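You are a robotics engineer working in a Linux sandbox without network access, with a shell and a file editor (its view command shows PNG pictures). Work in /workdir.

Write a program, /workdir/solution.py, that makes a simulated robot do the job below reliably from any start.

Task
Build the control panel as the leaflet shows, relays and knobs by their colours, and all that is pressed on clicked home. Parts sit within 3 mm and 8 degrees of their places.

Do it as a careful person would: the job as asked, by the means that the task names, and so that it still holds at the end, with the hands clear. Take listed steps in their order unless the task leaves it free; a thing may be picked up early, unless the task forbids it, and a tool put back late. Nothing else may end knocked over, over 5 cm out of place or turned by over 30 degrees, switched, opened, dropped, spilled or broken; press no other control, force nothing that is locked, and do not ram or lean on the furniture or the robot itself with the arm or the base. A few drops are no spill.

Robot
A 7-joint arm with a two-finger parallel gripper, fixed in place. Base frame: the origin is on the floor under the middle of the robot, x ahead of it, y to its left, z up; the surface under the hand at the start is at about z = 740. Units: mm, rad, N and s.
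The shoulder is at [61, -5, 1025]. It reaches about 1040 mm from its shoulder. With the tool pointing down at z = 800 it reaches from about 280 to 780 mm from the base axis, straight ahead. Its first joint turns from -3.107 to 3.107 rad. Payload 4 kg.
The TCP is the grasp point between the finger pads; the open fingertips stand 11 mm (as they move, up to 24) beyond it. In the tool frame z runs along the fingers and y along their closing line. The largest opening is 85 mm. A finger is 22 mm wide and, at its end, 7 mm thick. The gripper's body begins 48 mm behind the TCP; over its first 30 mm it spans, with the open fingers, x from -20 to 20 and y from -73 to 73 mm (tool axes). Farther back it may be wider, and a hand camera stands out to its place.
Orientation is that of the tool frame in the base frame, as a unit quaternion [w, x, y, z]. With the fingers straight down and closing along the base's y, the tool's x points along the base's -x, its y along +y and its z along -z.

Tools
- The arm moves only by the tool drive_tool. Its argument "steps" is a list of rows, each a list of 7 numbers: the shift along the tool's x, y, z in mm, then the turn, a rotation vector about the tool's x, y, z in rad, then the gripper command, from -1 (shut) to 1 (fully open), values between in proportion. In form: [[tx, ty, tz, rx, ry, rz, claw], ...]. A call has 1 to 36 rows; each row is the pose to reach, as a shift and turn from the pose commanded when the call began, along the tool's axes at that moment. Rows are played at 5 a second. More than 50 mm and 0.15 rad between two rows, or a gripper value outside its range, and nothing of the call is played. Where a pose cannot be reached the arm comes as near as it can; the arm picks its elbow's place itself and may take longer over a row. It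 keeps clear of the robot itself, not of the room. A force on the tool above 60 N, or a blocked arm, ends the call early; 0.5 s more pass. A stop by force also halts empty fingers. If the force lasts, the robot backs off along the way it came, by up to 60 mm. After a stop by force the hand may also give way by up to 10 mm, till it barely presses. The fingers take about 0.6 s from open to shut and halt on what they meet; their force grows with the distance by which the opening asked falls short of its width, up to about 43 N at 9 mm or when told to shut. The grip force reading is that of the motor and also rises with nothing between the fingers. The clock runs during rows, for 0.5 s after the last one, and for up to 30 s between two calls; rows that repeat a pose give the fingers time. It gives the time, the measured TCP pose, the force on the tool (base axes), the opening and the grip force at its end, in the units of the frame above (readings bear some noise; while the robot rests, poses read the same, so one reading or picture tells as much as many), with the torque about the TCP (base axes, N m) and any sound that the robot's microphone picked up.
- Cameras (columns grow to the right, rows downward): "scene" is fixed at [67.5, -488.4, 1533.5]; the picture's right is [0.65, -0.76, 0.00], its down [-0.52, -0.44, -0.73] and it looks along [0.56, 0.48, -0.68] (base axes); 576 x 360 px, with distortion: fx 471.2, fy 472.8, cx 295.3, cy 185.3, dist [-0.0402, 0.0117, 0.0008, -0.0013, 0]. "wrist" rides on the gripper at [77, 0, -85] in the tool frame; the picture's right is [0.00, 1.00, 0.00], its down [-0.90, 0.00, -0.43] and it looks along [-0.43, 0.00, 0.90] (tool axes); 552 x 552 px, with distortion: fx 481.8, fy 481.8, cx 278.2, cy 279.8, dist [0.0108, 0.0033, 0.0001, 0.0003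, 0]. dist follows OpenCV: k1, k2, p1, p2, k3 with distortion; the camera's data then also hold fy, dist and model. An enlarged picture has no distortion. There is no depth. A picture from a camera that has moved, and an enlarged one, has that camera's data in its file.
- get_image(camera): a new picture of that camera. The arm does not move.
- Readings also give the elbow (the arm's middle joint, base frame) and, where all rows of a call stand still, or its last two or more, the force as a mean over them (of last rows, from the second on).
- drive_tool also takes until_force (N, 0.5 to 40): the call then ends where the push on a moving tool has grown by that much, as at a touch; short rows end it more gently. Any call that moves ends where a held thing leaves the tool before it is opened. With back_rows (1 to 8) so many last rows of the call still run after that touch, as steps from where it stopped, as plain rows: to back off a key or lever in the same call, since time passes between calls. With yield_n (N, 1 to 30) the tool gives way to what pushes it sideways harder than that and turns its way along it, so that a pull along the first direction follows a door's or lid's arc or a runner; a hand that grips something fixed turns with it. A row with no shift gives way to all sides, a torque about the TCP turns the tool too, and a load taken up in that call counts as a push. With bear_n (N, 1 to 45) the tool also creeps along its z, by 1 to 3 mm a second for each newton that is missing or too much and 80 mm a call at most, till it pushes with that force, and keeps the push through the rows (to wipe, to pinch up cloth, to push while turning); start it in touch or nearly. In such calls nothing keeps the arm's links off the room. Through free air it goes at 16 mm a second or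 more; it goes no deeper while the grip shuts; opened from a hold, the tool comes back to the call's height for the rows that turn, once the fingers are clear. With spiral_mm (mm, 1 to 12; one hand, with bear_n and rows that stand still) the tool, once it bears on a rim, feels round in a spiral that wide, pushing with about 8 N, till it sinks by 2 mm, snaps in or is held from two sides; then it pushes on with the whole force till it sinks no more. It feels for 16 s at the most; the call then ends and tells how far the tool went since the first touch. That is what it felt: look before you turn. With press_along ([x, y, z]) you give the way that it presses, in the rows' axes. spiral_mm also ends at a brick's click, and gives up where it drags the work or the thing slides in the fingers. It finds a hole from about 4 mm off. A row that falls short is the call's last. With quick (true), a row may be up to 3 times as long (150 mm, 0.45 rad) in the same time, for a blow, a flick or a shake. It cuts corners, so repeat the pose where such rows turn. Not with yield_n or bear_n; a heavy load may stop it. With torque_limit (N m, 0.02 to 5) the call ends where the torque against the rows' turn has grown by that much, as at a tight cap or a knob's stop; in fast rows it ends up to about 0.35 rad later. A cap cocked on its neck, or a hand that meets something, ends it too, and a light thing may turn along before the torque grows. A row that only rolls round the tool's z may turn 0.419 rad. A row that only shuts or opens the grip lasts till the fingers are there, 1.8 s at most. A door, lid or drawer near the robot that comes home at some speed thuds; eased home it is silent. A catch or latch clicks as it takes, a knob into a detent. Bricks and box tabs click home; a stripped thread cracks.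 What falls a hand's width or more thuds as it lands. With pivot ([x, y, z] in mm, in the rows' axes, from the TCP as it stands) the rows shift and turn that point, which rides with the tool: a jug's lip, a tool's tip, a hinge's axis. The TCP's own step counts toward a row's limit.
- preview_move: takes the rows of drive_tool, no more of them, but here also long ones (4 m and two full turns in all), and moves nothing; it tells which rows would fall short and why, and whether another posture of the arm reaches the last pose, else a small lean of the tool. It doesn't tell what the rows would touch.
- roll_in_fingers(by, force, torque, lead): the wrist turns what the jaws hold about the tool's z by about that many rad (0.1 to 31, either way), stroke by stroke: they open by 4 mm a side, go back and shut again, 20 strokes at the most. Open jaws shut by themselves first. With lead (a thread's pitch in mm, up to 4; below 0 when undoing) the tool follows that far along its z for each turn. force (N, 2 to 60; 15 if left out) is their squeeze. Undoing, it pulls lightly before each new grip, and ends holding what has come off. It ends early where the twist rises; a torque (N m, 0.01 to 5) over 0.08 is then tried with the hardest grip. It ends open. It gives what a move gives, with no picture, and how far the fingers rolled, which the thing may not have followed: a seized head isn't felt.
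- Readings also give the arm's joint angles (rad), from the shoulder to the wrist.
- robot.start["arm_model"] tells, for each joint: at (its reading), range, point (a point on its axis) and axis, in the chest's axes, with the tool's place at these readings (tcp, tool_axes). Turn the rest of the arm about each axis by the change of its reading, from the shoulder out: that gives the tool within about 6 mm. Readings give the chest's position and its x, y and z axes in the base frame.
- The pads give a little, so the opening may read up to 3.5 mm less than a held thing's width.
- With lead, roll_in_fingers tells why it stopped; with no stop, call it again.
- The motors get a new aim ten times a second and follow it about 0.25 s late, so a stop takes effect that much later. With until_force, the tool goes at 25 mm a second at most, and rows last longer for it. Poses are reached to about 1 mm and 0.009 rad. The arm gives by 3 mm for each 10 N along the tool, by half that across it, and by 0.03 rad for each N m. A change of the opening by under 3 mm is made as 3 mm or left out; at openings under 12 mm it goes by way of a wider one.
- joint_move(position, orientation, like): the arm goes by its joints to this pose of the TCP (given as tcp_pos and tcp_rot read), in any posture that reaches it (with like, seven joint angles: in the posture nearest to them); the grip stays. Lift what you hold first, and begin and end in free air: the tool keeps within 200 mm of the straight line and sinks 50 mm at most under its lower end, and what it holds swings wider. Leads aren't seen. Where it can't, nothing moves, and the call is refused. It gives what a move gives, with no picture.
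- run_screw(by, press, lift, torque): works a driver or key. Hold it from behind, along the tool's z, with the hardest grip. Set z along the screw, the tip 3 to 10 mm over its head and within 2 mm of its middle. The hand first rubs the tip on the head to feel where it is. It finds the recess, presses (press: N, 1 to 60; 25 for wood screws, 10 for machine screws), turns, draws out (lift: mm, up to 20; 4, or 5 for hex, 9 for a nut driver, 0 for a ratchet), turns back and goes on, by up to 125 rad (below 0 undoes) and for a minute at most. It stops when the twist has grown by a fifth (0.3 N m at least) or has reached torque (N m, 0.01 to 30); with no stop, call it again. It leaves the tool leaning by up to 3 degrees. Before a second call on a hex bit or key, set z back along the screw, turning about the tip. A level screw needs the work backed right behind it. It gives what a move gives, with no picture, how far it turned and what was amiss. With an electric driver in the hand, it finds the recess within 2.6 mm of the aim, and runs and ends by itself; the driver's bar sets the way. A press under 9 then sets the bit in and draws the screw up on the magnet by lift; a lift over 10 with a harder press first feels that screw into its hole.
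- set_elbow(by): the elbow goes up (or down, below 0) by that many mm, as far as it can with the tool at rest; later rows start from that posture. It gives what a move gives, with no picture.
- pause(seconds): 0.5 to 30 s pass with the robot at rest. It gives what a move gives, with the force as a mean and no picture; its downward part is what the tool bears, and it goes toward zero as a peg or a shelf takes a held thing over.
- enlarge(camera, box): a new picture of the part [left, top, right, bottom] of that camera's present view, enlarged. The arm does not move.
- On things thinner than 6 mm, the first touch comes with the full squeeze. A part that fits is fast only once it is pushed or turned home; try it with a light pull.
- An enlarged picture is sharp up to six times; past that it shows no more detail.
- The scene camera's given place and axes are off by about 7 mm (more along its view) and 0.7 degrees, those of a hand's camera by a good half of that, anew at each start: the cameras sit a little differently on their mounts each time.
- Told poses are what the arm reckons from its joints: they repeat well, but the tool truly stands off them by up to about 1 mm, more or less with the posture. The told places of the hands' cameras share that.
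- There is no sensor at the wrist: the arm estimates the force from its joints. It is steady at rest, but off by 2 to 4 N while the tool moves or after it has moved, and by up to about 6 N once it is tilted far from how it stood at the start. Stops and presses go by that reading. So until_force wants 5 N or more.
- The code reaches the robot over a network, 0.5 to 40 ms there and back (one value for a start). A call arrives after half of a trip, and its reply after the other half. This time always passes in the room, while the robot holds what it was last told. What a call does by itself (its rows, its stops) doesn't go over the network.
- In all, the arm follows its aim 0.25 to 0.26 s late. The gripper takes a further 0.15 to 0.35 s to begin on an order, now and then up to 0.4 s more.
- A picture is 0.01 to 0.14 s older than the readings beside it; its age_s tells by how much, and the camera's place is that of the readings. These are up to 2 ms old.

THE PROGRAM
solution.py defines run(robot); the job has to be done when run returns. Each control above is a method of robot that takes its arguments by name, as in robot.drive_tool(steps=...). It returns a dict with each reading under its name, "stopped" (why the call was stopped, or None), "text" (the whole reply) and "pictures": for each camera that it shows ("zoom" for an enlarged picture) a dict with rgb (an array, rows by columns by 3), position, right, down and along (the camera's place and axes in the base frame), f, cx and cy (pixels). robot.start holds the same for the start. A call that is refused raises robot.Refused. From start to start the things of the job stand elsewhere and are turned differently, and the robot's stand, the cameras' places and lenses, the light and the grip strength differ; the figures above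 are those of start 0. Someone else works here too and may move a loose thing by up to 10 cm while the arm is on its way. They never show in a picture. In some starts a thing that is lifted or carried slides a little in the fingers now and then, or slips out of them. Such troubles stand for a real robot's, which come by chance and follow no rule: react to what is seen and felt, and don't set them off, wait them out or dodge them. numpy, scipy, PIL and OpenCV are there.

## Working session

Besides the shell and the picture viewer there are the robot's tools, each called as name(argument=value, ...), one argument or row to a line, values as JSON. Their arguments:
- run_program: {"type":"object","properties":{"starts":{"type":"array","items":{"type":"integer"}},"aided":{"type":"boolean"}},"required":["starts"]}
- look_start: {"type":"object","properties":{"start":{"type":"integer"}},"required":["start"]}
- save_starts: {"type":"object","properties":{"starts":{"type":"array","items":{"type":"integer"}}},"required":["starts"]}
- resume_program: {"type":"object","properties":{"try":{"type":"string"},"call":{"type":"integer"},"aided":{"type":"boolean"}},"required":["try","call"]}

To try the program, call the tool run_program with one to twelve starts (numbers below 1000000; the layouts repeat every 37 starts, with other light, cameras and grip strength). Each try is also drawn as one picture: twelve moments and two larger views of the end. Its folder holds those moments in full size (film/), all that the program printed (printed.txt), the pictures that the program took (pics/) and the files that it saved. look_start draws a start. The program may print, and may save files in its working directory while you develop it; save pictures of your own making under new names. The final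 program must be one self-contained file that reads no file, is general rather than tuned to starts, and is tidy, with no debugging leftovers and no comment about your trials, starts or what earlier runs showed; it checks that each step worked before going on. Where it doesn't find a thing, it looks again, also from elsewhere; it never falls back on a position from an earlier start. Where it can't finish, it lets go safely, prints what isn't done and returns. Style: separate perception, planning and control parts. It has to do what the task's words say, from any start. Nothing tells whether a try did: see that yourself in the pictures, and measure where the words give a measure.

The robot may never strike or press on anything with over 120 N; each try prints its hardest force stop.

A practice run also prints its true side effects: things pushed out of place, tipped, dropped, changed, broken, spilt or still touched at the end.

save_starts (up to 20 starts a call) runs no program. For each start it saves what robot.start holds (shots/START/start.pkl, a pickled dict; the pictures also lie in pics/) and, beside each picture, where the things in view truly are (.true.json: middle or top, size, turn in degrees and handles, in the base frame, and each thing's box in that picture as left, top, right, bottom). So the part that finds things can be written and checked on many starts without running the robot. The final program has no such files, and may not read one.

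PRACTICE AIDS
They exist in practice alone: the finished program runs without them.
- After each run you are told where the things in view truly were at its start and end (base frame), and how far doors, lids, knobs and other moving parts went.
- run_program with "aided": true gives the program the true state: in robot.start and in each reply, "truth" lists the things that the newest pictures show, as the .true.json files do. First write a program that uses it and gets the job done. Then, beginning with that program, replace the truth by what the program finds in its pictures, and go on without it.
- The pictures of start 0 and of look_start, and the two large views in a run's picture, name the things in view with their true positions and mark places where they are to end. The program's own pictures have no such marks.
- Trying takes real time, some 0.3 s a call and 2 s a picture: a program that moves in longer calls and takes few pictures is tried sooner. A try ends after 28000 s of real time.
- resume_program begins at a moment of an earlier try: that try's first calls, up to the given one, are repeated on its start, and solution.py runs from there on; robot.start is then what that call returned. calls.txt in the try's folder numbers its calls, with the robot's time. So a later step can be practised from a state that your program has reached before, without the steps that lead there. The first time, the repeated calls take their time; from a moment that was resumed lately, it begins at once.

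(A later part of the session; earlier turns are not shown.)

```bash
cd /workdir && cat src/c_vision.py src/d_scene.py
```

```text
# ======================================================================================
# Perception: pictures and model fitting
# ======================================================================================

class View:
    """An undistorted picture and the pose of its camera."""

    def __init__(self, picture, mount=np.eye(4), screens=Boxes()):
        self.focal = picture["f"]
        self.matrix = np.array([[self.focal, 0, picture["cx"]], [0, picture.get("fy", self.focal), picture["cy"]], Z])
        self.rgb = picture["rgb"]
        self.size = np.array(self.rgb.shape[1::-1])
        if picture.get("dist") is not None:
            maps = cv2.initUndistortRectifyMap(
                self.matrix, np.array(picture["dist"]), None, self.matrix, self.rgb.shape[1::-1], cv2.CV_32FC1)
            self.rgb = cv2.remap(self.rgb, *maps, cv2.INTER_CUBIC, borderMode=cv2.BORDER_REPLICATE)
        self.smooth = cv2.GaussianBlur(self.rgb.astype(np.float32), (0, 0), 0.8)
        axes = np.array([picture["right"], picture["down"], picture["along"]]).T
        self.told = pose(turn(turn_of(axes)), picture["position"])
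        self.frame = self.told @ mount
        self.screens = screens

    @property
    def eye(self):
        return self.frame[:3, 3]

    def project(self, points):
        local = (points - self.eye) @ self.frame[:3, :3] @ self.matrix.T
        return local[..., :2] / local[..., 2:].clip(1e-3)

    def rays(self, pixels):
        return unit(np.insert(np.asarray(pixels, float), 2, 1, -1) @ (self.frame[:3, :3] @ inv(self.matrix)).T)

    def on_level(self, pixels, height):
        rays = self.rays(pixels)
        return self.eye + rays * (height - self.eye[2]) / rays[..., 2:].clip(None, -1e-3)

    def pixel_size(self, point):
        return abs((point - self.eye) @ self.frame[:3, 2]) / self.focal

    def frames(self, points, border=3):
        pixels = self.project(points)
        return ((pixels >= border) & (pixels < self.size - border - 1)).all(-1)

    def shows(self, points):
        return self.frames(points) & ~self.screens.hide(points, self.eye)

    def sample(self, points, image=None):
        """The picture's values where the points appear."""
        image = self.smooth if image is None else image
        pixels = self.project(points).astype(np.float32)
        if not pixels.size:
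            return np.zeros(points.shape[:-1] + image.shape[2:], np.float32)
        values = cv2.remap(image, pixels.reshape(len(pixels), -1, 2), None, cv2.INTER_LINEAR,
                           borderMode=cv2.BORDER_REPLICATE)
        return values.reshape(points.shape[:-1] + image.shape[2:])

    def cover(self, boxes):
        """The mask of the pixels that the boxes cover."""
        columns, rows = (np.arange(1.5, size, 4) for size in self.size)
        mask = boxes.hide(self.eye + 3000 * self.rays(grid(columns, rows)[:, :2]), self.eye)
        return cv2.resize(mask.reshape(len(columns), -1).T.astype(np.float32), tuple(self.size)) > 0.5

    def edges_of(self, model, frame):
        """The model's edge points in view, their outward normals across the sight line, and which are outline."""
        points, tangents, outward, outline = model.edges(apply(inv(frame), self.eye))
        points = apply(frame, points)
        across = unit(np.cross(tangents @ frame[:3, :3].T, self.eye - points))
        across *= np.where((across * (outward @ frame[:3, :3].T)).sum(1) < 0, -1, 1)[:, None]
        seen = self.shows(points)
        return points[seen], across[seen], outline[seen]

    def find_edges(self, points, across, reach, mix=None):
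        """Looks for an edge within reach of each point; gives its distance and its strength."""
        pixel = self.pixel_size(points.mean(0))
        step = max(pixel / 2, reach / 20)
        offsets = np.arange(-int(reach / step) - 3, int(reach / step) + 4) * step
        along = unit(np.cross(across, self.eye - points)) * max(pixel, 0.5)
        lines = points[:, None] + offsets[:, None] * across[:, None]
        left, middle, right = (self.sample(lines + k * along[:, None]) for k in (-1, 0, 1))
        profiles = (left + middle + right) / 3
        changes = ((profiles[:, :-2] - profiles[:, 2:]) * pixel / (2 * step),
                   (left - right)[:, 2:-2] * pixel / max(2 * pixel, 1))
        slopes, askew = (norm(change, axis=2) / np.sqrt(3) if mix is None else change @ mix for change in changes)
        before, here, after = slopes[:, :-2], slopes[:, 1:-1], slopes[:, 2:]
        offsets = offsets[2:-2]
        peaks = np.where((here >= before) & (here >= after), here - 1.5 * abs(askew), 0)
        best = np.arange(len(points)), (np.sqrt(peaks.clip(0)) / (1 + (offsets / reach) ** 2)).argmax(1)
        bend = np.minimum(before[best] - 2 * here[best] + after[best], -1e-6)
        return offsets[best[1]] + step * (0.5 * (before[best] - after[best]) / bend).clip(-1, 1), peaks[best].clip(0)


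FAINT_EDGE = 1.2  # grey levels per pixel
LOOSELY = np.diag([0.1, 0.1, 0.1, 2.0, 2.0, 2.0])


def fit(model, frame, views, reaches, stiffness=LOOSELY):
    """Draws a model onto the edges in the views; `stiffness` ties its shift and turn to the first guess."""
    total = np.zeros(6)
    for reach in reaches:
        slopes, offsets, weights = [], [], []
        for view in views:
            points, across, outline = view.edges_of(model, frame)
            if len(points):
                pixel = view.pixel_size(frame[:3, 3])
                offset, strength = view.find_edges(points, across, max(reach, 1.5 * pixel), model.mix)
                slopes.append(np.hstack([across, np.cross(points - frame[:3, 3], across)]))
                offsets.append(offset)
                weights.append((strength / FAINT_EDGE - 0.5).clip(0, 2) * np.where(outline, 1, 0.3) / (0.2 + pixel))
        if not slopes:
            break
        slopes, offsets, weights = np.vstack(slopes), np.concatenate(offsets), np.concatenate(weights)
        change, tie = np.zeros(6), stiffness.T @ stiffness
        spin = np.append(np.zeros(3), 1e4 * model.symmetric * frame[:3, 2])
        for scale in (1.0, 0.5, 0.3, 0.25):
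            weighted = slopes.T * weights / (1 + ((offsets - slopes @ change) / (scale * reach)) ** 2)
            change = np.linalg.solve(weighted @ slopes + tie + np.outer(spin, spin), weighted @ offsets - tie @ total)
        total += change
        frame = pose(turn(change[3:]) @ frame[:3, :3], frame[:3, 3] + change[:3])
    return frame


def edge_support(model, frame, views):
    """The share of the model's edges that the views confirm, allowing for a slight shift of each view."""
    confirmed = count = 0.0
    for view in views:
        points, across, outline = view.edges_of(model, frame)
        if len(points):
            tolerance = 0.25 + 0.6 * view.pixel_size(frame[:3, 3])
            offset, strength = view.find_edges(points, across, 3 * tolerance, model.mix)
            weight = np.where(outline, 1, 0.3)
            pull = across.T * outline * (strength > FAINT_EDGE) * (abs(offset) < 2.5 * tolerance)
            offset = offset - across @ np.linalg.solve(pull @ across + 3 * np.eye(3), pull @ offset).clip(-0.6, 0.6)
            close = np.exp(-0.5 * (offset / np.where(outline, tolerance, 1.6 * tolerance)) ** 4)
            confirmed += (weight * close * (strength / FAINT_EDGE - 0.3).clip(0, 1)).sum()
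            count += weight.sum()
    return confirmed / max(count, 10)


def gradients(image, blur):
    image = cv2.GaussianBlur(image, (0, 0), max(blur, 0.5))
    return cv2.Sobel(image, cv2.CV_32F, 1, 0, scale=1 / 8), cv2.Sobel(image, cv2.CV_32F, 0, 1, scale=1 / 8)


def evidence(view, near, region, spread):
    """Four channels for `scan`: the lie of the picture's edges, and the way out of a region (0 to 1)."""
    pixel = view.pixel_size(near)
    gx, gy = gradients(view.smooth, 0.25 / pixel)
    lie = np.dstack([(gx * gx - gy * gy).mean(2), 2 * (gx * gy).mean(2)])
    lie /= norm(lie, axis=2, keepdims=True) + (1.5 * FAINT_EDGE) ** 2
    lie = cv2.GaussianBlur(lie, (0, 0), 0.7 * spread / pixel)
    out = np.dstack(gradients(region.astype(np.float32), spread / pixel)) * np.float32(-2.5 * spread / pixel)
    return np.dstack([lie, out / (norm(out, axis=2, keepdims=True) + 0.5)])


def scan(model, frame, shifts, views, evidences):
    """Tries the model at all shifts from a pose; gives the best score and its pose."""
    scores, count = np.zeros(len(shifts)), 0.0
    for view, channels in zip(views, evidences):
        points, across, outline = view.edges_of(model, frame)
        if len(points):
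            c, s = unit(view.project(points + 0.1 * across) - view.project(points)).T
            weight = np.where(outline, 1, 0.3)
            wanted = np.stack([(c * c - s * s) * weight, 2 * c * s * weight, c * outline, s * outline], -1)
            scores += np.einsum("psc,pc->s", view.sample(points[:, None] + shifts, channels), wanted)
            count += weight.sum()
    return scores.max() / max(count, 10), shifted(frame, shifts[scores.argmax()])



# ======================================================================================
# Perception: the board, the hand camera's mount and the leaflet
# ======================================================================================

FIRMLY = np.diag([0.1, 0.1, 0.1, 20.0, 20.0, 20.0])
ON_FLOOR = np.diag([0.1, 0.1, 100.0, 2000.0, 2000.0, 2.0])
LEVEL = np.diag([0.1, 0.1, 1e3, 1e5, 1e5, 20.0])


def largest_patch(mask):
    """The pixels of a mask's largest connected patch, as a mask."""
    closed = cv2.morphologyEx(mask.astype(np.uint8), cv2.MORPH_CLOSE, np.ones((7, 7)))
    count, labels, stats, _ = cv2.connectedComponentsWithStats(closed)
    return labels == (1 + stats[1:, cv2.CC_STAT_AREA].argmax() if count > 1 else 1)


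def oblong(points):
    """The pose of the level rectangle round the points, with y along its length and x away from the robot."""
    corners = cv2.boxPoints(cv2.minAreaRect(points[:, :2].astype(np.float32)))
    short = min(np.diff(corners, axis=0), key=norm)
    return pose(turn(np.arctan(short[1] / (short[0] + 1e-9)) * Z), (*corners.mean(0), points[0, 2]))


def green_oblong(view, height):
    """The board's rough pose from its green, or None."""
    red, green, blue = view.smooth.transpose(2, 0, 1)
    pixels = np.argwhere(largest_patch((green > 1.3 * red) & (green > 1.25 * blue)))[:, ::-1]
    return oblong(view.on_level(pixels, height)) @ pose(at=-18 * Z) if len(pixels) > 300 else None


def yawed(frame, by):
    return [pose(turn(angle * Z) @ frame[:3, :3], frame[:3, 3]) for angle in by]


def find_marks(marks, guesses, view, radius, depth):
    """Finds a flat thing near one of the guessed poses; gives its pose and its edge support."""
    region = view.smooth @ marks.mix / 100
    middle = guesses[0][:3, 3]
    ways = np.array([X, Y, unit(view.eye - middle)])
    for step, count in ((2.5 + radius / 60, 4), (1.0, 3)):
        side, deep = np.arange(-radius, radius + 0.1, step), np.arange(-depth, depth + 0.1, 3 * step)
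        channels = [evidence(view, middle, region, 0.8 * step)]
        found = [scan(marks, guess, grid(side, side, [d]) @ ways, [view], channels) for guess in guesses for d in deep]
        guesses = [frame for _, frame in sorted(found, key=lambda hit: -hit[0])[:count]]
        radius, depth = 3, 3
    fitted = [fit(marks, guess, [view], (4, 3, 2, 1.5, 1, 0.7, 0.7), FIRMLY) for guess in guesses]
    support = [edge_support(marks, frame, [view]) for frame in fitted]
    return fitted[int(np.argmax(support))], max(support)


def solve_mount(views, boards):
    """From the board's pose as each view shows it: the camera's offset on its mount, the board's pose, the misfit."""
    rims = pose(at=25 * Z)
    seen = [inv(view.frame) @ board @ rims for view, board in zip(views, boards)]

    def board_at(x):
        return pose(turn(x[9] * Z), x[6:9])

    def misfit(x):
        errors = [inv(board_at(x) @ rims) @ view.told @ twist(x[:6]) @ s for view, s in zip(views, seen)]
        return np.concatenate([[*e[:3, 3] / 0.3, *turn_of(e) / 0.0015] for e in errors] + [x[:3] / 10])

    guess = [*np.zeros(6), *boards[0][:3, 3], turn_of(boards[0])[2]]
    found = least_squares(misfit, guess, loss="soft_l1", x_scale="jac")
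    return twist(found.x[:6]), board_at(found.x), found.fun.std()


def read_colours(view, points, kinds):
    """The kinds in the order in which their colours are drawn at the points, or None if that is not clear."""
    drawn = np.median(view.sample(points), 1) / np.percentile(view.smooth, 85, axis=(0, 1))
    known = np.array([np.average(COLOURS[kind.colour][:2], axis=0, weights=(3, 1)) for kind in kinds])
    unlike = norm(unit(drawn)[:, None] - unit(known), axis=2)
    places = range(len(kinds))
    orders = sorted((unlike[places, order].sum(), order) for order in itertools.permutations(places))
    (best, order), (second, _) = orders[:2]
    return [kinds[k] for k in order] if best < 0.2 * len(kinds) and second - best > 0.1 else None
```

```bash
cd /workdir && cat src/e_parts.py
```

```text
# ======================================================================================
# Perception: the loose parts
# ======================================================================================

@dataclass(eq=False)
class Thing:
    kind: Kind
    frame: np.ndarray
    score: float = 1.0
    handled: int = 0

    @property
    def at(self):
        return self.frame[:3, 3]

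    @property
    def body(self):
        return self.kind.body.moved(self.frame)

    def overlaps(self, other):
        return self.kind.body.clearance(self.frame[None], other.body).min() < -4


def likeliest(things):
    return max(things, key=lambda thing: thing.score, default=None)


class Bench:
    """What is known of the work place."""

    def __init__(self, board):
        self.board = board
        self.loose, self.fitted = [], []
        self.leaflet = self.plate_rest = Boxes()

    def plates(self):
        return [thing for thing in self.loose + self.fitted if thing.kind is FACEPLATE]

    def floors(self):
        """The flat tops on which a part may lie."""
        fixed = (NEXT_TABLE + TABLE + MAT + BOARD_SLABS).moved(self.board)
        return sum((plate.body[:1] for plate in self.plates()), fixed)

    def level(self, points):
        """The height of the floor under each point."""
        floors = self.floors()
        local = (points - floors.frames[:, None, :3, 3]) * [1, 1, 0] @ floors.frames[:, :3, :3]
        tops = floors.frames[:, 2, 3] + floors.halves[:, 2]
        return np.where((abs(local) <= floors.halves[:, None])[..., :2].all(2), tops[:, None], tops.min()).max(0)

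    def sunken(self, thing):
        """Whether a part would reach deep into the floor, so that it cannot be where it seems to be."""
        return thing.kind.body.clearance(thing.frame[None], self.floors()).min() < -5

    def on_panel(self, thing):
        return self.level(thing.at[None])[0] > self.board[2, 3] + 5

    def ground(self, middle, half):
        """A grid of points on the floors round a place."""
        xs, ys = (np.arange(-h, h + 0.1, 3) for h in half)
        points = grid(xs, ys) @ self.board[:3, :3].T + middle
        points[:, 2] = self.level(points)
        return points.reshape(len(xs), len(ys), 3)

    def obstacles(self, but=()):
        fixed = (KEEP_OUT + NEXT_TABLE + TABLE + MAT + BOARD_SLABS + BOARD_FITTINGS).moved(self.board)
        return sum((thing.body for thing in self.loose + self.fitted if thing not in but),
                   fixed + self.leaflet + self.plate_rest)


def likeness_table(matt, glare, darkest):
    """How like a colour each cell of a 64 x 64 x 64 cube of balanced pixel values is."""
    shades, shares = np.meshgrid(np.linspace(darkest, 1.15, 40), np.linspace(0, 1, 12))
    samples = shades.reshape(-1, 1) * (matt + shares.reshape(-1, 1) * np.subtract(glare, matt))
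    cells = grid(*[(np.arange(64) + 0.5) / 32] * 3)
    distance, nearest = cKDTree(samples).query(cells, distance_upper_bound=0.5)
    spread = np.append(0.02 + 0.025 * samples.mean(1) + 0.08 * np.ptp(samples, axis=1), 1)[nearest]
    return np.exp(-0.5 * (distance / spread) ** 2).astype(np.float32)


LIKENESS = {name: likeness_table(*colour) for name, colour in COLOURS.items()}


class BenchView(View):
    """A view of the bench, balanced by the colours of the mat and the table.

    Its masks tell which pixels are `open` to view, which of those lie over the `tables`, and which of those over
    the `plain` mat or table, off the panel.
    """

    def __init__(self, picture, mount, screens, bench, white):
        super().__init__(picture, mount, screens)
        work = sum((plate.body[:1] for plate in bench.plates()), posts([(0, 0)], 63, 113, 22).moved(bench.board))
        self.open = ~self.cover(screens.grown(2) + bench.leaflet.grown(3))
        self.tables = self.open & self.cover((TABLE + NEXT_TABLE).moved(bench.board))
        self.plain = self.open & self.cover(TABLE.moved(bench.board)) & ~self.cover(work.grown(2))

        on_mat = self.cover(Boxes(shifted(MAT.frames[0], 5 * Z), MAT.halves - [2, 2, 4.9]).moved(bench.board))
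        on_table = ~self.cover(MAT.grown(2).moved(bench.board))
        ground = (self.smooth / np.where(on_mat[..., None], np.float32(COLOURS["mat"][0]), 1))[self.plain][::11]
        ground = ground[ground[:, 0] < 1.4 * ground[:, 1]]
        self.white = np.median(ground, 0) if len(ground) > 4000 else white

        self.cells = (self.smooth * (32 / self.white)).clip(0, 63).astype(np.int32) @ np.int32([4096, 64, 1])
        grounds = {"mat": ~on_table, "table": ~on_mat, "wood": ~(on_mat | on_table)}
        like_ground = np.max([LIKENESS[name][self.cells] * where for name, where in grounds.items()], 0)
        self.foreign = self.open * (1 - like_ground)
        self.channels = {}

    def tint(self, colour):
        """For each pixel, from 0 to 1: it has that colour (any, for None) and not that of the ground."""
        return LIKENESS[colour][self.cells] * self.foreign if colour else self.foreign

    def evidence(self, colour, near, spread):
        if (colour, spread) not in self.channels:
            self.channels = {(colour, spread): evidence(self, near, self.tint(colour), spread)}
        return self.channels[colour, spread]


def sightings(colour, views, ground, everywhere):
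    """The places above a grid of ground points where the views show a patch of the colour, best first.

    It is looked for on the plain mat and table only, unless `everywhere` is set.
    """
    points = ground + np.reshape((9, 18, 30, 44) if everywhere else (9, 18, 30), (-1, 1, 1, 1)) * Z
    total, count = np.zeros((2, *points.shape[:3]))
    for view in views:
        counted = (view.tables if everywhere else view.plain).astype(np.float32)
        size = 3.5 / view.pixel_size(view.on_level(view.size / 2, ground[0, 0, 2]))
        maps = cv2.GaussianBlur(np.dstack([view.tint(colour) * counted, counted]), (0, 0), size)
        seen = view.sample(np.concatenate(points), maps).reshape(*total.shape, 2) * view.frames(points)[..., None]
        total, count = total + seen[..., 0], count + seen[..., 1]
    strength = cv2.GaussianBlur((total / count.clip(0.7)).max(0), (0, 0), 1)
    peaks = (strength > 0.2) & (strength == cv2.dilate(strength, np.ones((7, 7))))
    return ground[peaks][np.argsort(-strength[peaks])]


def stances(kind):
    """The rotations in which a part rests on a flat top."""
    if kind.round:
        return [np.eye(3), turn(np.pi * X), *turn(np.outer(angles(20), Z)) @ turn(np.pi / 2 * Y)]
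    return [turn(a * Z) @ turn(np.pi / 2 * axis) for axis in (X, Y, Z) for a in angles(12, np.pi)]


def any_stances(kind):
    """Rotations in all directions, for a part that leans on something."""
    k = np.arange(130 if kind.round else 65) + 0.5
    rise = 1 - k / 65
    axes = heading(2.39996 * k) * np.sqrt(1 - rise ** 2)[:, None] + np.outer(rise, Z)
    return [swing(Z, axis) @ turn(a * Z) for axis in axes for a in angles(1 if kind.round else 9, np.pi)]


def rest_height(kind, rotation):
    """How far the part's middle lies above its lowest point."""
    corners = kind.model.vertices if kind.round else kind.body.corners()
    return -(corners @ rotation[2, :3]).min()


def colour_share(kind, frame, views):
    """How much of a part's outline has its colour, as a share of what is enough."""
    points = apply(frame, grid(*[np.linspace(-0.7, 0.7, 4)] * 2, np.linspace(-0.9, 0.9, 5)) * kind.half)
    colour = None if kind is FUSE and frame[2, 2] < -0.95 else kind.colour  # on its head it shows mostly bare metal
    shares = [view.sample(points[view.shows(points)], view.tint(colour)) for view in views]
    return min(1.0, sum(share.sum() for share in shares) / max(20, sum(map(len, shares))) / 0.3)


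def rated(kind, frame, views):
    return Thing(kind, frame, edge_support(kind.model, frame, views) * colour_share(kind, frame, views))


def nearest_views(views, point):
    """Up to three views that show a point, the closest first."""
    return sorted((view for view in views if view.shows(point[None])[0]), key=lambda view: view.pixel_size(point))[:3]


def best_fits(kind, guesses, shifts, views, stiffness, count, coarseness=1.0):
    """Scans round the guessed poses, and refines and rates so many of the best."""
    evidences = [view.evidence(kind.colour, guesses[0][:3, 3], 1.3 * coarseness) for view in views]
    hits = sorted((scan(kind.model, guess, shifts, views, evidences) for guess in guesses), key=lambda hit: -hit[0])
    reaches = (*np.arange(3.5 * coarseness - 1, 2.6, -1), 2.5, 1.5, 1, 0.7)
    frames = [fit(kind.model, frame, views, reaches, stiffness) for _, frame in hits[:count]]
    return [rated(kind, frame, views) for frame in frames]


def resting(kind, rotations, near, bench):
    """The poses of a part that touches the floor at a place, for each rotation."""
    floor = bench.level(near[None])[0]
    return [pose(rotation, (*near[:2], floor + rest_height(kind, rotation))) for rotation in rotations]


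def locate(kind, near, views, bench, radius):
    """The best fit of a kind of part that lies flat near a place, or None where no view shows that place."""
    views = nearest_views(views, near + 10 * Z)
    if not views:
        return None
    shifts = grid(*[np.arange(-radius, radius + 0.1, 2)] * 2)
    shifts[:, 2] = bench.level(near + shifts) - bench.level(near[None])
    return likeliest(best_fits(kind, resting(kind, stances(kind), near, bench), shifts, views, ON_FLOOR, 4))


def colour_middle(thing, views, bench):
    """The point near a roughly placed part where the views' patches of its colour meet, at whatever height."""
    kind = thing.kind
    side = np.arange(-1, 1.01, 0.1) * (kind.half.max() + 4)
    points = grid(thing.at[0] + side, thing.at[1] + side, bench.level(thing.at[None]) + np.arange(6, 60, 2))
    points, shares = points.reshape(len(side), -1, 3), []
    for view in views:
        pixel = view.pixel_size(thing.at)
        solid = cv2.morphologyEx(cv2.blur(view.tint(kind.colour), (int(4 / pixel),) * 2), cv2.MORPH_CLOSE,
                                 np.ones((int(kind.half.min() / pixel),) * 2))
        shares.append(view.sample(points, cv2.GaussianBlur(solid, (0, 0), 0.6 * kind.half.mean() / pixel)))
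    return points.reshape(-1, 3)[np.prod(shares, 0).argmax()]


def locate_leaning(thing, views, bench):
    """The best fit in any rotation near a roughly placed part. On the panel it may also lie high up, on others."""
    kind, views = thing.kind, nearest_views(views, thing.at + 10 * Z)
    if not views:
        return thing
    rotations, size = any_stances(kind), max(1, norm(kind.half) / 18)
    shifts = size * grid(range(-6, 7, 3), range(-6, 7, 3), range(0, 10, 3))
    starts = [resting(kind, rotations, thing.at, bench)]
    if bench.on_panel(thing):
        middle = colour_middle(thing, views, bench) - shifts.mean(0)
        starts.append(pose(np.array(rotations), middle) @ pose(at=-np.mean(kind.hold or 0) * Z))
    fits = [other for guesses in starts for other in best_fits(kind, guesses, shifts, views, LOOSELY, 8, size)]
    return likeliest([thing] + [other for other in fits if not bench.sunken(other)])


def find_parts(kinds, views, bench, ground, sought=None):
    """The parts that the views show on a grid of ground points; `kinds` has an entry for each one expected.

    All are looked for by their colour on the plain ground, the sought kind on any ground, fuses also by shape alone.
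    """
    found, kept = [], []
    searches = [(kind, kind.colour, False) for kind in SMALL_KINDS] + [(FUSE, None, False)]
    for kind, colour, everywhere in searches + ([(sought, sought.colour, True)] if sought else []):
        if kind in kinds:
            sure = [thing for thing in found if thing.score > 0.8]
            places = [place for place in sightings(colour, views, ground, everywhere)
                      if all(norm((place - thing.at)[:2]) > thing.kind.half.max() + 3 for thing in sure)]
            radius, most = 0.8 * kind.half.max() + 2, 30 if everywhere else 14
            found += filter(None, (locate(kind, place, views, bench, radius) for place in places[:most]))
    for thing in sorted(found, key=lambda thing: -thing.score - 0.005 * thing.kind.half.max()):
        lacking = sum(other.kind is thing.kind and other.score > 0.65 for other in kept) < kinds.count(thing.kind)
        if thing.score > (0.15 if lacking else 0.45) and not any(map(thing.overlaps, kept)):
            leaning = thing.score < 0.65 and locate_leaning(thing, views, bench)
            if leaning and leaning.score - 0.2 > thing.score:  # with its greater freedom it fits more by chance
                thing = Thing(thing.kind, leaning.frame, leaning.score - 0.2)
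            if not any(map(thing.overlaps, kept + bench.fitted)):
                kept.append(thing)
    return [thing for thing in kept if thing.score > 0.35]


def badge_vote(kind, frame, view):
    """Above 0 where the view shows the part's badge in its place, below 0 where it shows that end to be plain."""
    end, half_x, half_y = kind.badge
    points, outward = (circle(0, 0, end * kind.half[2], half_x) if kind.round
                       else rectangle(0, 0, end * kind.half[2], half_x, half_y, corner=1, spacing=0.7))
    seen = view.shows(apply(frame, points))
    facing = end * frame[:3, 2] @ unit(view.eye - apply(frame, points.mean(0)))
    if facing < 0.15 or seen.mean() < 0.5:
        return 0.0
    inside, outside = (np.log(view.sample(apply(frame, points[seen] + k * outward[seen])) + 20) for k in (-1.3, 1.3))
    return facing * min(abs((inside - outside).mean(0)).max() / 0.04 - 1, 2)


def measure(kind, near, views, bench, radius=8.0):
    """Fits a part in close views from several sides, lying flat or leaning, and tells its ends apart."""
    best = locate(kind, near, views, bench, radius)
    if best is None or colour_share(kind, best.frame, views) < 0.5:
        return None
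    others = [rated(kind, fit(kind.model, best.frame, views, (3, 2.5, 2, 1.5, 1, 0.7)), views)]
    if max(best.score, others[0].score) < 0.8:
        others.append(locate_leaning(best, views, bench))
    other = likeliest(others)
    best, stiffness = (other, LOOSELY) if other.score > best.score + 0.07 else (best, ON_FLOOR)
    flipped = rated(kind, fit(kind.model, best.frame @ FLIP, views, (2, 1, 0.7), stiffness), views)
    return max(best, flipped, key=lambda thing: thing.score + (
        0.15 * sum(badge_vote(kind, thing.frame, view) for view in views) if kind.badge else 0))


def find_faceplate(views, bench, ground):
    """The faceplate, where the views show it over a grid of ground points: low down, on the studs or aslant."""
    found = []
    for height in (10, 68, 40):
        points = ground * [1, 1, 0] + (bench.board[2, 3] + height) * Z
        seen = [view.frames(points) * view.sample(points, view.open.astype(np.float32)) for view in views]
        coral = sum(share * view.sample(points, view.tint("coral")) for share, view in zip(seen, views))
        patch = points[largest_patch(coral > 0.3 * sum(seen).clip(1))]
        if len(patch) > 1000 and not any(plate.score > 0.85 for plate in found):
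            rough = fit(Marks(REDNESS, PLATE_RIM), oblong(patch) @ pose(at=8 * Z), views, (30, 24, 18, 12, 8, 5, 3))
            for way_round in pose(turn(np.outer(angles(2), Z))):
                frame = fit(FACEPLATE.model, rough @ way_round, views, (4, 3, 2, 1, 0.7), FIRMLY)
                found.append(Thing(FACEPLATE, frame, edge_support(FACEPLATE.model, frame, views)))
    return likeliest(found)


def follow_up(thing, view):
    """A resting part as one more view shows it; a flat view tells nothing of its distance."""
    sight = unit(view.eye - thing.at)
    stiffness = np.vstack([LEVEL if thing.kind is FACEPLATE else ON_FLOOR, [*sight * 100 * (sight[2] < 0.6), 0, 0, 0]])
    frame = fit(thing.kind.model, thing.frame, [view], (2.5, 1.5, 1, 0.7), stiffness)
    return Thing(thing.kind, frame, edge_support(thing.kind.model, frame, [view]))


def in_fingers(thing, tool, view, way, guesses):
    """A held part as the view shows it, where it can only have slid that way and turned between the pads."""
    stiffness = np.zeros((6, 6))
    stiffness[:3, :3] = 30 * np.eye(3) - 29.5 * np.outer(way, way)
    stiffness[3:, 3:] = 5000 * np.eye(3) - 4950 * np.outer(tool[:3, 1], tool[:3, 1])
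    frames = [fit(thing.kind.model, shifted(thing.frame, by * way), [view], (2, 1.5, 1, 0.7), stiffness)
              for by in guesses]
    return max((Thing(thing.kind, frame, edge_support(thing.kind.model, frame, [view])) for frame in frames),
               key=lambda seen: seen.score - 0.02 * norm(seen.at - thing.at))
```

```bash
cd /workdir && cat src/s_scout.py src/r_arm.py
```

```text
# ======================================================================================
# Control: moving about and looking
# ======================================================================================

# From where the board is viewed to learn the camera's mount: azimuth, tilt and the wrist's roll.
BOARD_VIEWS = [(0, 0, -2.6), (1.6, 0.5, -1.6), (3.1, 0.5, -0.8), (0, 0.33, 0), (-1.6, 0.5, 0.5), (3.1, 0.4, 1.6),
               (0, 0, 2.6)]


class Scout:
    """Takes the hand round the bench and keeps what is known of the bench up to date."""

    def __init__(self, robot):
        self.arm, self.scene = Arm(robot), View(robot.start["pictures"]["scene"])
        self.bench = Bench(np.eye(4))
        self.planner = Planner(Kinematics(robot.start), self.bench)
        self.white = np.full(3, 130.0)
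        self.held = self.hold = None    # the thing in the fingers, and its pose in the tool frame

    def shape(self):
        if self.held:
            return hand(self.arm.gap) + self.held.kind.body.moved(self.hold)
        return hand(max(self.arm.gap, self.arm.opening), min(self.arm.gap, self.arm.opening))

    def fingers(self):
        return hand(self.arm.gap)[:8].moved(self.arm.tool)

    def rise(self, height):
        """Goes straight up, till the TCP is at least so high above the mat."""
        lacking = MAT_HEIGHT + height - self.arm.tool[2, 3]
        if lacking > 5:
            self.arm.follow([[shifted(self.arm.tool, lacking * Z)]], 28)

    def get_ready(self):
        """Brings the arm into the posture that the planner reckons with: elbow up, wrist in mid range."""
        self.rise(240)
        for out, side, height in ((450, 0, 300), (450, 150, 350), (450, -150, 350), (380, 0, 400)):
            tool = pose(DOWN, (out, side, MAT_HEIGHT + height))
            if self.arm.take_posture(tool, self.planner.kinematics.inverse(tool[None])[0][0]):
                return
        raise Trouble("the arm does not get into its working posture")

    def travel(self, end):
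        arm = self.arm
        for attempt in range(3):
            if attempt == 2 or self.planner.kinematics.is_twisted(arm.joints, arm.tool):
                self.get_ready()
            legs = self.planner.route(arm.joints, arm.tool, end, self.shape(), self.bench.obstacles(but=[self.held]))
            if legs:
                arm.follow(legs, 28 if self.held else 45)
            if norm(end[:3, 3] - arm.tool[:3, 3]) < 8 and norm(turn_of(end @ inv(arm.tool))) < 0.05:
                return
        raise Trouble("the arm does not get to its place")

    def view(self, target=None, half=55.0):
        """A view from where the hand is; the fingers and the fitted parts are known to hide what is behind them."""
        arm, bench = self.arm, self.bench
        view = BenchView(arm.picture(target, half), arm.mount, self.fingers().grown(0.5), bench, self.white)
        view.screens += sum((thing.body for thing in bench.fitted if thing.kind is not FACEPLATE), Boxes()).grown(0.5)
        self.white = view.white * 130 / view.white[1]
        return view

    def face(self, target, side=Z, distance=240.0, roll=None, ignore=()):
        joints = self.arm.joints if roll is None else np.append(self.arm.joints[:6], roll)
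        self.travel(self.planner.viewpoint(target, side, distance, joints, self.shape(), ignore))

    def suppose_board(self, frame):
        self.bench.board, self.bench.leaflet = frame, SHEET_BODY.moved(frame @ SHEET_STANCE).grown(40)

    def board_from(self, side, distance, roll, radius):
        """Looks at where the board is thought to be; gives the view, the board's pose in it and its edge support."""
        self.face(apply(self.bench.board, 30 * Z), side, distance, roll)
        view = View(self.arm.picture(), screens=self.fingers().grown(4))
        guess = self.bench.board if radius < 25 else green_oblong(view, MAT_HEIGHT + 18)
        if guess is None:
            return view, self.bench.board, 0.0
        return view, *find_marks(BOARD, yawed(guess, (0,) if radius < 25 else (0, -0.06, 0.06)), view, radius, 15)

    def find_board(self):
        """Finds the board, and from several views of it how the camera sits on the hand."""
        places = [green_oblong(self.scene, MAT_HEIGHT + 18)]
        places += [pose(at=(x, y, MAT_HEIGHT)) for x in (500, 620) for y in (0, 200, -200)]
        for place in places:
            if place is None or not 300 < place[0, 3] < 800 or abs(place[1, 3]) > 400:
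                continue
            self.suppose_board(place)
            _, frame, support = self.board_from(Z, 330, 0, 30)
            if support < 0.68:
                continue
            self.suppose_board(pose(turn(turn_of(frame)[2] * Z), (*frame[:2, 3], MAT_HEIGHT)))
            looks = [self.board_from(leaning_to(azimuth, tilt), 260, roll, 18) for azimuth, tilt, roll in BOARD_VIEWS]
            looks = [(view, frame) for view, frame, support in looks if support > 0.7]
            if len(looks) >= 4:
                mount, board, misfit = solve_mount(*zip(*looks))
                if misfit < 3:
                    self.arm.mount = mount
                    return self.suppose_board(board)
        raise Trouble("the board is not to be found")

    def read_drawing(self, sheet, places, kinds):
        """The kinds in the order in which the leaflet draws them at these places, or None."""
        patches = apply(sheet, np.array(places)[:, None] + grid(*[np.linspace(-2.5, 2.5, 6)] * 2))
        return read_colours(self.view(patches.mean((0, 1))), patches, kinds)

    def read_leaflet(self):
        """Finds the leaflet; gives the relays and the knobs in the order in which it draws them."""
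        guess = self.bench.board @ SHEET_STANCE
        for azimuth, tilt, distance in ((3.1, 0.75, 430), (2.6, 0.7, 400), (3.7, 0.7, 400), (3.1, 0.5, 460)):
            self.face(apply(guess, 45 * Z), leaning_to(azimuth, tilt), distance - 45)
            sheet, support = find_marks(SHEET, yawed(guess, np.arange(-0.4, 0.41, 0.04)), self.view(), 110, 0)
            if support > 0.55:
                self.bench.leaflet = SHEET_BODY.moved(sheet)
                orders = self.read_drawing(sheet, DRAWN_RELAYS, RELAYS), self.read_drawing(sheet, DRAWN_KNOBS, KNOBS)
                if all(orders):
                    return orders
        raise Trouble("the leaflet cannot be read")

    def survey(self, kinds, side=Z, sought=None):
        """Looks over the whole bench and notes the loose parts of these kinds afresh."""
        bench, shots = self.bench, []
        places = [(-110, y, 40) for y in (-330, -110, 110, 330)] + [(80, y, 40) for y in (330, 110, -110, -330)]
        for place in apply(bench.board, places):
            self.face(place, side, 340)
            shots.append((self.arm.picture(), self.arm.mount, self.fingers()))
        ground = bench.ground(apply(bench.board, (22, -20, 0)), (258, 486))
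        views = [BenchView(*shot, bench, self.white) for shot in shots]
        plate = FACEPLATE in kinds and find_faceplate(views, bench, ground)
        bench.loose = [plate] if plate and plate.score > 0.5 else []
        if bench.loose and not len(bench.plate_rest.frames):
            bench.plate_rest = PLATE_REST.moved(plate.frame)
        views = [BenchView(*shot, bench, self.white) for shot in shots]  # anew, as the faceplate's place is now known
        bench.loose += find_parts(kinds, views, bench, ground, sought)

    def inspect(self, thing):
        """Looks closely at a thing from two sides and measures it; says whether it is there."""
        kind, bench = thing.kind, self.bench
        axis = thing.frame[:3, 2] if abs(thing.frame[2, 2]) < 0.7 else np.cross(Z, thing.at)
        azimuth = np.arctan2(axis[1], axis[0]) + np.pi * (axis @ (self.arm.tool[:3, 3] - thing.at) < 0)
        views, found = [], None
        for turned, tilt in ((0, 0.45), (np.pi, 0.45), (np.pi / 2, 0.5), (-np.pi / 2, 0.5)):
            self.face(thing.at, leaning_to(azimuth + turned, tilt), 300 if kind is FACEPLATE else 240, ignore=[thing])
            views.append(self.view(None if kind is FACEPLATE else thing.at, 60))
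            if len(views) < 2:
                continue
            if kind is FACEPLATE:
                found = find_faceplate(views, bench, bench.ground(thing.at, (200, 200)))
            else:
                nearby = find_parts([kind], views, bench, bench.ground(thing.at, (54, 54)), kind)
                place = min(nearby, key=lambda other: norm(other.at - thing.at) - 60 * other.score, default=thing).at
                found = measure(kind, place, views, bench)
            if not found or found.score < 0.45 or (kind is not FACEPLATE and any(map(found.overlaps, bench.fitted))):
                return False
            told_apart = kind.round or not kind.badge or any(badge_vote(kind, found.frame @ flip, view)
                                                             for view in views for flip in (np.eye(4), FLIP))
            if found.score > 0.78 and told_apart:
                break
        if found.score < 0.62:
            return False
        thing.frame, thing.score = found.frame, found.score
        bench.loose = [other for other in bench.loose if other is thing or not other.overlaps(thing)]
        return True

    def find(self, kind, wanted):
        """A loose part of that kind, freshly measured. `wanted` are the kinds that are still loose."""
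        for side in (None, Z, leaning_to(np.pi, 0.4), leaning_to(np.pi / 2, 0.4)):
            if side is not None:
                self.survey(wanted, side, kind)
            known = [thing for thing in self.bench.loose if thing.kind is kind]
            for thing in sorted(known, key=lambda thing: -thing.score - thing.handled - self.bench.on_panel(thing)):
                if self.inspect(thing):
                    return thing
                self.bench.loose.remove(thing)
                if side is None:
                    break
        raise Missing(f"no {kind.name} is to be found")


# ======================================================================================
# Control: the arm and its camera
# ======================================================================================

GIVE = 0.5  # how far the arm gives under a push, for each newton


class Arm:
    """The robot's controls, in terms of poses in the base frame."""

    def __init__(self, robot):
        self.robot, self.opening, self.clicks = robot, WIDEST, 0
        self.lens, self.mount = robot.start["pictures"]["wrist"], np.eye(4)
        self.note(robot.start)

    def note(self, reply):
        self.tool = pose(Rotation.from_quat(np.roll(reply["tcp_rot"], -1)).as_matrix(), reply["tcp_pos"])
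        self.joints, self.gap = np.array(reply["joint angles"]), reply["finger_gap"]
        self.force = np.array(reply.get("mean force", reply["contact_force"]))
        self.clicks += bool(re.search("heard:.*(snap|click)", reply["text"]))
        return reply["stopped"]

    def drive(self, poses, origin=None, **options):
        """Plays the poses as rows; gives the reason why they were stopped, or None."""
        steps = inv(self.tool if origin is None else origin) @ np.array(poses)
        claw = np.full((len(steps), 1), np.clip(2 * self.opening / WIDEST - 1, -1, 1))
        rows = np.hstack([steps[:, :3, 3], turn_of(steps), claw]).tolist()
        try:
            return self.note(self.robot.drive_tool(steps=rows, **options))
        except self.robot.Refused as refusal:
            raise Trouble(f"a move was refused: {refusal}") from refusal

    def follow(self, legs, stride=45.0):
        """Goes through free air along lists of waypoints, and comes to rest."""
        rows = [self.tool]
        for leg in legs:
            fine = np.concatenate([rows[-1:]] + [between(a, b, 2, 0.006) for a, b in zip([rows[-1], *leg], leg)])
            taken = np.cumsum(np.maximum(norm(np.diff(fine[:, :3, 3], axis=0), axis=1) / stride,
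                                         norm(turn_of(fine[1:] @ inv(fine[:-1])), axis=1) / 0.135))
            rows += list(fine[1 + np.searchsorted(taken, np.linspace(0, taken[-1], int(taken[-1]) + 2)[1:] - 1e-9)])
        rows += rows[-1:] * 2
        for first in range(1, len(rows), 36):
            stopped = self.drive(rows[first:first + 36], rows[first - 1])
            if stopped:
                raise Trouble(stopped)

    def take_posture(self, tool, joints):
        """Goes by the joints to a pose in free air; says whether it got there."""
        position, orientation = tool[:3, 3].tolist(), np.roll(Rotation.from_matrix(tool[:3, :3]).as_quat(), 1).tolist()
        try:
            self.note(self.robot.joint_move(position=position, orientation=orientation, like=joints.tolist()))
        except self.robot.Refused:
            return False
        return abs(self.joints - joints).max() < 0.8

    def settle(self, target):
        for _ in range(2):
            if norm(target[:3, 3] - self.tool[:3, 3]) > 0.3 or norm(turn_of(target @ inv(self.tool))) > 0.005:
                self.drive(between(self.tool, target, 10))

    def feel_to(self, target, force=8.0, stride=4.0):
        """Goes slowly toward a pose until it touches something; gives how far short of it the tool stays."""
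        stopped = self.drive(between(self.tool, target, stride)[:36], until_force=force)
        if stopped and "as was asked" not in stopped:
            raise Trouble(stopped)
        return norm(target[:3, 3] - self.tool[:3, 3]) if stopped else 0.0

    def press(self, force, till_click=False):
        """Pushes down step by step, up to that force or a click, and eases off again.

        The arm gives outward under load, so it aims a little inward.
        """
        way = -Z - 0.22 * unit(self.tool[:3, 3] * [1, 1, 0])
        clicks, height, sent = self.clicks, self.tool[2, 3], 0.0
        while sent < 45 and self.force[2] < force - 1.5 and not (till_click and self.clicks > clicks):
            step = min(GIVE * (force - self.force[2]), 3.5)
            if self.drive([shifted(self.tool, share * step * way) for share in (0.5, 1, 1, 1)]):
                return
            sent += step
        self.drive(between(self.tool, shifted(self.tool, (height - self.tool[2, 3] - sent) * way), 4))

    def set_opening(self, opening):
        self.opening = opening
        self.drive([self.tool] * 3)

    def picture(self, target=None, half=55.0):
        """A picture of the hand's camera: whole, or enlarged to so many mm round a target."""
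        if target is None:
            return self.robot.get_image(camera="wrist")["pictures"]["wrist"]
        local = apply(inv(self.tool @ CAMERA @ self.mount), target)
        scale, size = self.lens["f"] / local[2], np.array(self.lens["rgb"].shape[1::-1])
        reach = int(np.clip(half * scale, 46, size.min() // 2))
        middle = (local[:2] * scale + (self.lens["cx"], self.lens["cy"])).astype(int).clip(reach, size - reach)
        box = np.concatenate([middle - reach, middle + reach]).tolist()
        return self.robot.enlarge(camera="wrist", box=box)["pictures"]["zoom"]
```

```bash
cd /workdir && cat src/t_builder.py
```

```text
# ======================================================================================
# Control: taking and fitting the parts
# ======================================================================================

SEATED = 3.0    # a part that stops within this height of its seat has gone in
EMPTY = 4.0     # shut fingers with a smaller gap hold nothing


class Builder(Scout):
    """Moves the parts."""

    origin = None  # where the held part was taken

    def take(self, move):
        """Grips a thing after a last look at it, and lifts it."""
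        arm, thing = self.arm, move.thing
        arm.opening = move.opening
        self.travel(backed(thing.frame @ move.grip))
        seen = follow_up(thing, self.view(thing.at, 200 if thing.kind is FACEPLATE else 40))
        if seen.score < 0.45 or norm(seen.at - thing.at) > 2.5:
            raise Trouble(f"the {thing.kind.name} has moved")
        thing.frame = seen.frame
        tool = thing.frame @ move.grip
        arm.settle(backed(tool))
        self.planner.failed.append(tool)
        if arm.feel_to(backed(tool, 4)) or arm.feel_to(tool, stride=2) > 2:
            raise Trouble(f"the fingers meet something at the {thing.kind.name}")
        arm.set_opening(0)
        if abs(arm.gap - move.width + 0.5) > 2.5:
            thing.handled -= arm.gap < EMPTY
            raise Trouble(f"the fingers have missed the {thing.kind.name}")
        thing.handled += 1
        self.held, self.hold, self.origin = thing, inv(move.grip), thing.frame
        self.hold[[0, 2], 3] = (inv(arm.tool) @ thing.frame)[[0, 2], 3]
        self.look_in_hand(unit(np.cross(arm.tool[:3, 1], Z)), (0, -2, 2))
        arm.follow([[shifted(arm.tool, 15 * Z)]], 8)
        self.check_grip()
        self.planner.failed.clear()

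    def check_grip(self):
        if self.arm.gap < EMPTY:
            raise Trouble(f"the {self.held.kind.name} has slipped out of the fingers")

    def look_in_hand(self, way, guesses):
        """Notes how far the held part has slid that way, and how it has turned between the pads."""
        arm, thing = self.arm, self.held
        thing.frame = arm.tool @ self.hold
        seen = in_fingers(thing, arm.tool, self.view(thing.at, 200 if thing.kind is FACEPLATE else 35), way, guesses)
        if seen.score > 0.6:
            thing.frame, self.hold = seen.frame, inv(arm.tool) @ seen.frame

    def carry(self, frame):
        """Brings the held part to a pose."""
        self.travel(frame @ inv(self.hold))
        self.check_grip()

    def let_go(self):
        arm = self.arm
        self.held.frame, self.held = arm.tool @ self.hold, None
        arm.set_opening(arm.gap + 8)
        arm.follow([[backed(arm.tool)]], 15)

    def set_down(self, goal):
        tool = goal @ inv(self.hold)
        self.carry(shifted(goal, 16 * Z))
        if not self.arm.feel_to(shifted(tool, 3 * Z), 6):
            self.arm.feel_to(shifted(tool, -5 * Z), 6, 1)
        self.arm.drive([shifted(self.arm.tool, 0.4 * Z)])
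        self.let_go()

    def sight_seat(self, seat):
        """Where a seat is as the camera shows it from the hand's present posture."""
        plates = [thing for thing in self.bench.fitted if thing.kind is FACEPLATE]
        marks, frame = (FACEPLATE.model, plates[0].frame) if plates else (BOARD, self.bench.board)
        view = self.view()
        view.screens += self.held.body.grown(1.5)
        seen = fit(marks, frame, [view], (2, 1.5, 1, 0.7), LEVEL + np.diag([3, 3, 0, 0, 0, 1e4]))
        shift = seen[:3, 3] - frame[:3, 3]
        return shifted(seat, shift) if edge_support(marks, seen, [view]) > 0.5 and norm(shift) < 3 else seat

    def insert(self, goal):
        """Lowers the held part into its seat."""
        arm, kind = self.arm, self.held.kind
        self.carry(shifted(goal, (kind.entry + 15) * Z))
        self.look_in_hand(-Z, (0, 2.5, 5, 7.5, 10))
        tool = self.sight_seat(goal) @ inv(self.hold)
        for offset in [np.zeros(3), *1.3 * heading(np.array([0, 2, 1, 3]) * np.pi / 2) @ tool[:3, :3].T * [1, 1, 0]]:
            above = shifted(tool, offset + (kind.entry + 4) * Z)
            arm.follow([[shifted(arm.tool, (above[2, 3] - arm.tool[2, 3]) * Z)]], 10)
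            arm.settle(above)
            arm.feel_to(shifted(tool, offset - 5 * Z), 8, 2.5)
            if kind.tight:
                arm.press(21)
            for _ in range(4):  # on its way in, a push from the side may stop it early
                if not kind.tight and SEATED <= arm.tool[2, 3] - tool[2, 3] < kind.entry - 4:
                    arm.feel_to(shifted(arm.tool, (tool[2, 3] - 5 - arm.tool[2, 3]) * Z), 10, 2.5)
            if arm.tool[2, 3] - tool[2, 3] < (kind.entry - 1.5 if kind.tight else SEATED):
                return
        raise Trouble(f"the {kind.name} does not go into its seat")

    def press_with_fingertips(self, thing, clicks):
        arm = self.arm
        top = thing.at + thing.kind.half[2] * Z
        tool = backed(pose(swing(arm.tool[:3, 2], -Z) @ arm.tool[:3, :3], top), finger_reach(0))
        arm.follow([[shifted(tool, 10 * Z)]], 15)
        arm.set_opening(0)
        arm.feel_to(shifted(tool, -5 * Z), 8, 2.5)
        if arm.clicks == clicks:
            arm.press(52, till_click=True)
        arm.follow([[shifted(arm.tool, 25 * Z)]], 15)

    def fit_part(self, goal):
        arm, thing, clicks = self.arm, self.held, self.arm.clicks
        self.insert(goal)
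        self.let_go()
        if thing.kind.clicks and arm.clicks == clicks:
            self.press_with_fingertips(thing, clicks)
        thing.frame = goal
        seen = follow_up(thing, self.view(thing.at, 200 if thing.kind is FACEPLATE else 40))
        if arm.clicks == clicks and (thing.kind.clicks or seen.score < 0.45 or norm(seen.at - thing.at) > 2.5):
            raise Trouble(f"the {thing.kind.name} is not home")
        self.bench.loose.remove(thing)
        self.bench.fitted.append(thing)

    def plan(self, thing, seat):
        """The next move for a thing; else one for a neighbour that is in the fingers' way; else a tight grip."""
        move = self.planner.next_move(thing, seat)
        if move:
            return move
        others = [other for other in self.bench.loose if other is not thing and other.kind is not FACEPLATE]
        for other in sorted(others, key=lambda other: norm(other.at - thing.at))[:3]:
            if norm(other.at - thing.at) < 70:
                if not self.inspect(other):
                    self.bench.loose.remove(other)
                    return self.plan(thing, seat)
                move = self.planner.next_move(other, None)
                if move:
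                    return move
        for squeeze in (1, 2, 3):
            move = self.planner.next_move(thing, seat, squeeze)
            if move:
                return move
        self.planner.failed.clear()
        raise Trouble(f"the {thing.kind.name} cannot be gripped")

    def recover(self):
        """After trouble: puts back what is still held, and gets the hand clear."""
        arm, thing = self.arm, self.held
        if thing:
            arm.set_opening(0)
            if arm.gap > EMPTY:
                arm.follow([[shifted(arm.tool, 15 * Z)]], 10)
                return self.set_down(self.origin)
            thing.frame, self.held = arm.tool @ self.hold, None
            thing.frame[2, 3] = self.bench.level(thing.at[None])[0] + rest_height(thing.kind, thing.frame)
        if arm.opening == 0 and arm.gap > EMPTY:
            arm.set_opening(arm.gap + 8)
        if self.shape().clearance(arm.tool[None], self.bench.obstacles()).min() < 6:
            arm.follow([[backed(arm.tool)]], 15)

    def install(self, kind, seat, wanted):
        """Brings one part of that kind into its seat, by way of the mat where it has to be turned."""
        for _ in range(12):
            try:
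                self.recover()
                move = self.plan(self.find(kind, wanted), self.bench.board @ seat)
                self.take(move)
                if move.fits:
                    return self.fit_part(move.goal)
                self.set_down(move.goal)
            except Trouble as trouble:
                print(f"{kind.name}: {trouble}; trying again")
        raise Trouble(f"the {kind.name} could not be fitted")

    def withdraw(self):
        """Ends with the hand empty and well above the work."""
        for _ in range(3):
            try:
                self.recover()
                return self.rise(200)
            except Trouble as trouble:
                print(f"While drawing back: {trouble}.")


def run(robot):
    builder, todo = Builder(robot), steps(RELAYS, KNOBS)
    try:
        builder.get_ready()
        builder.find_board()
        todo = steps(*builder.read_leaflet())
        builder.survey([kind for kind, _ in todo])
        while todo:
            builder.install(*todo[0], [kind for kind, _ in todo])
            todo.pop(0)
        print("The control panel is built.")
    except (Trouble, Missing) as trouble:
        print(f"Stopped: {trouble}. Not fitted: {', '.join(kind.name for kind, _ in todo)}.")
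    builder.withdraw()
```

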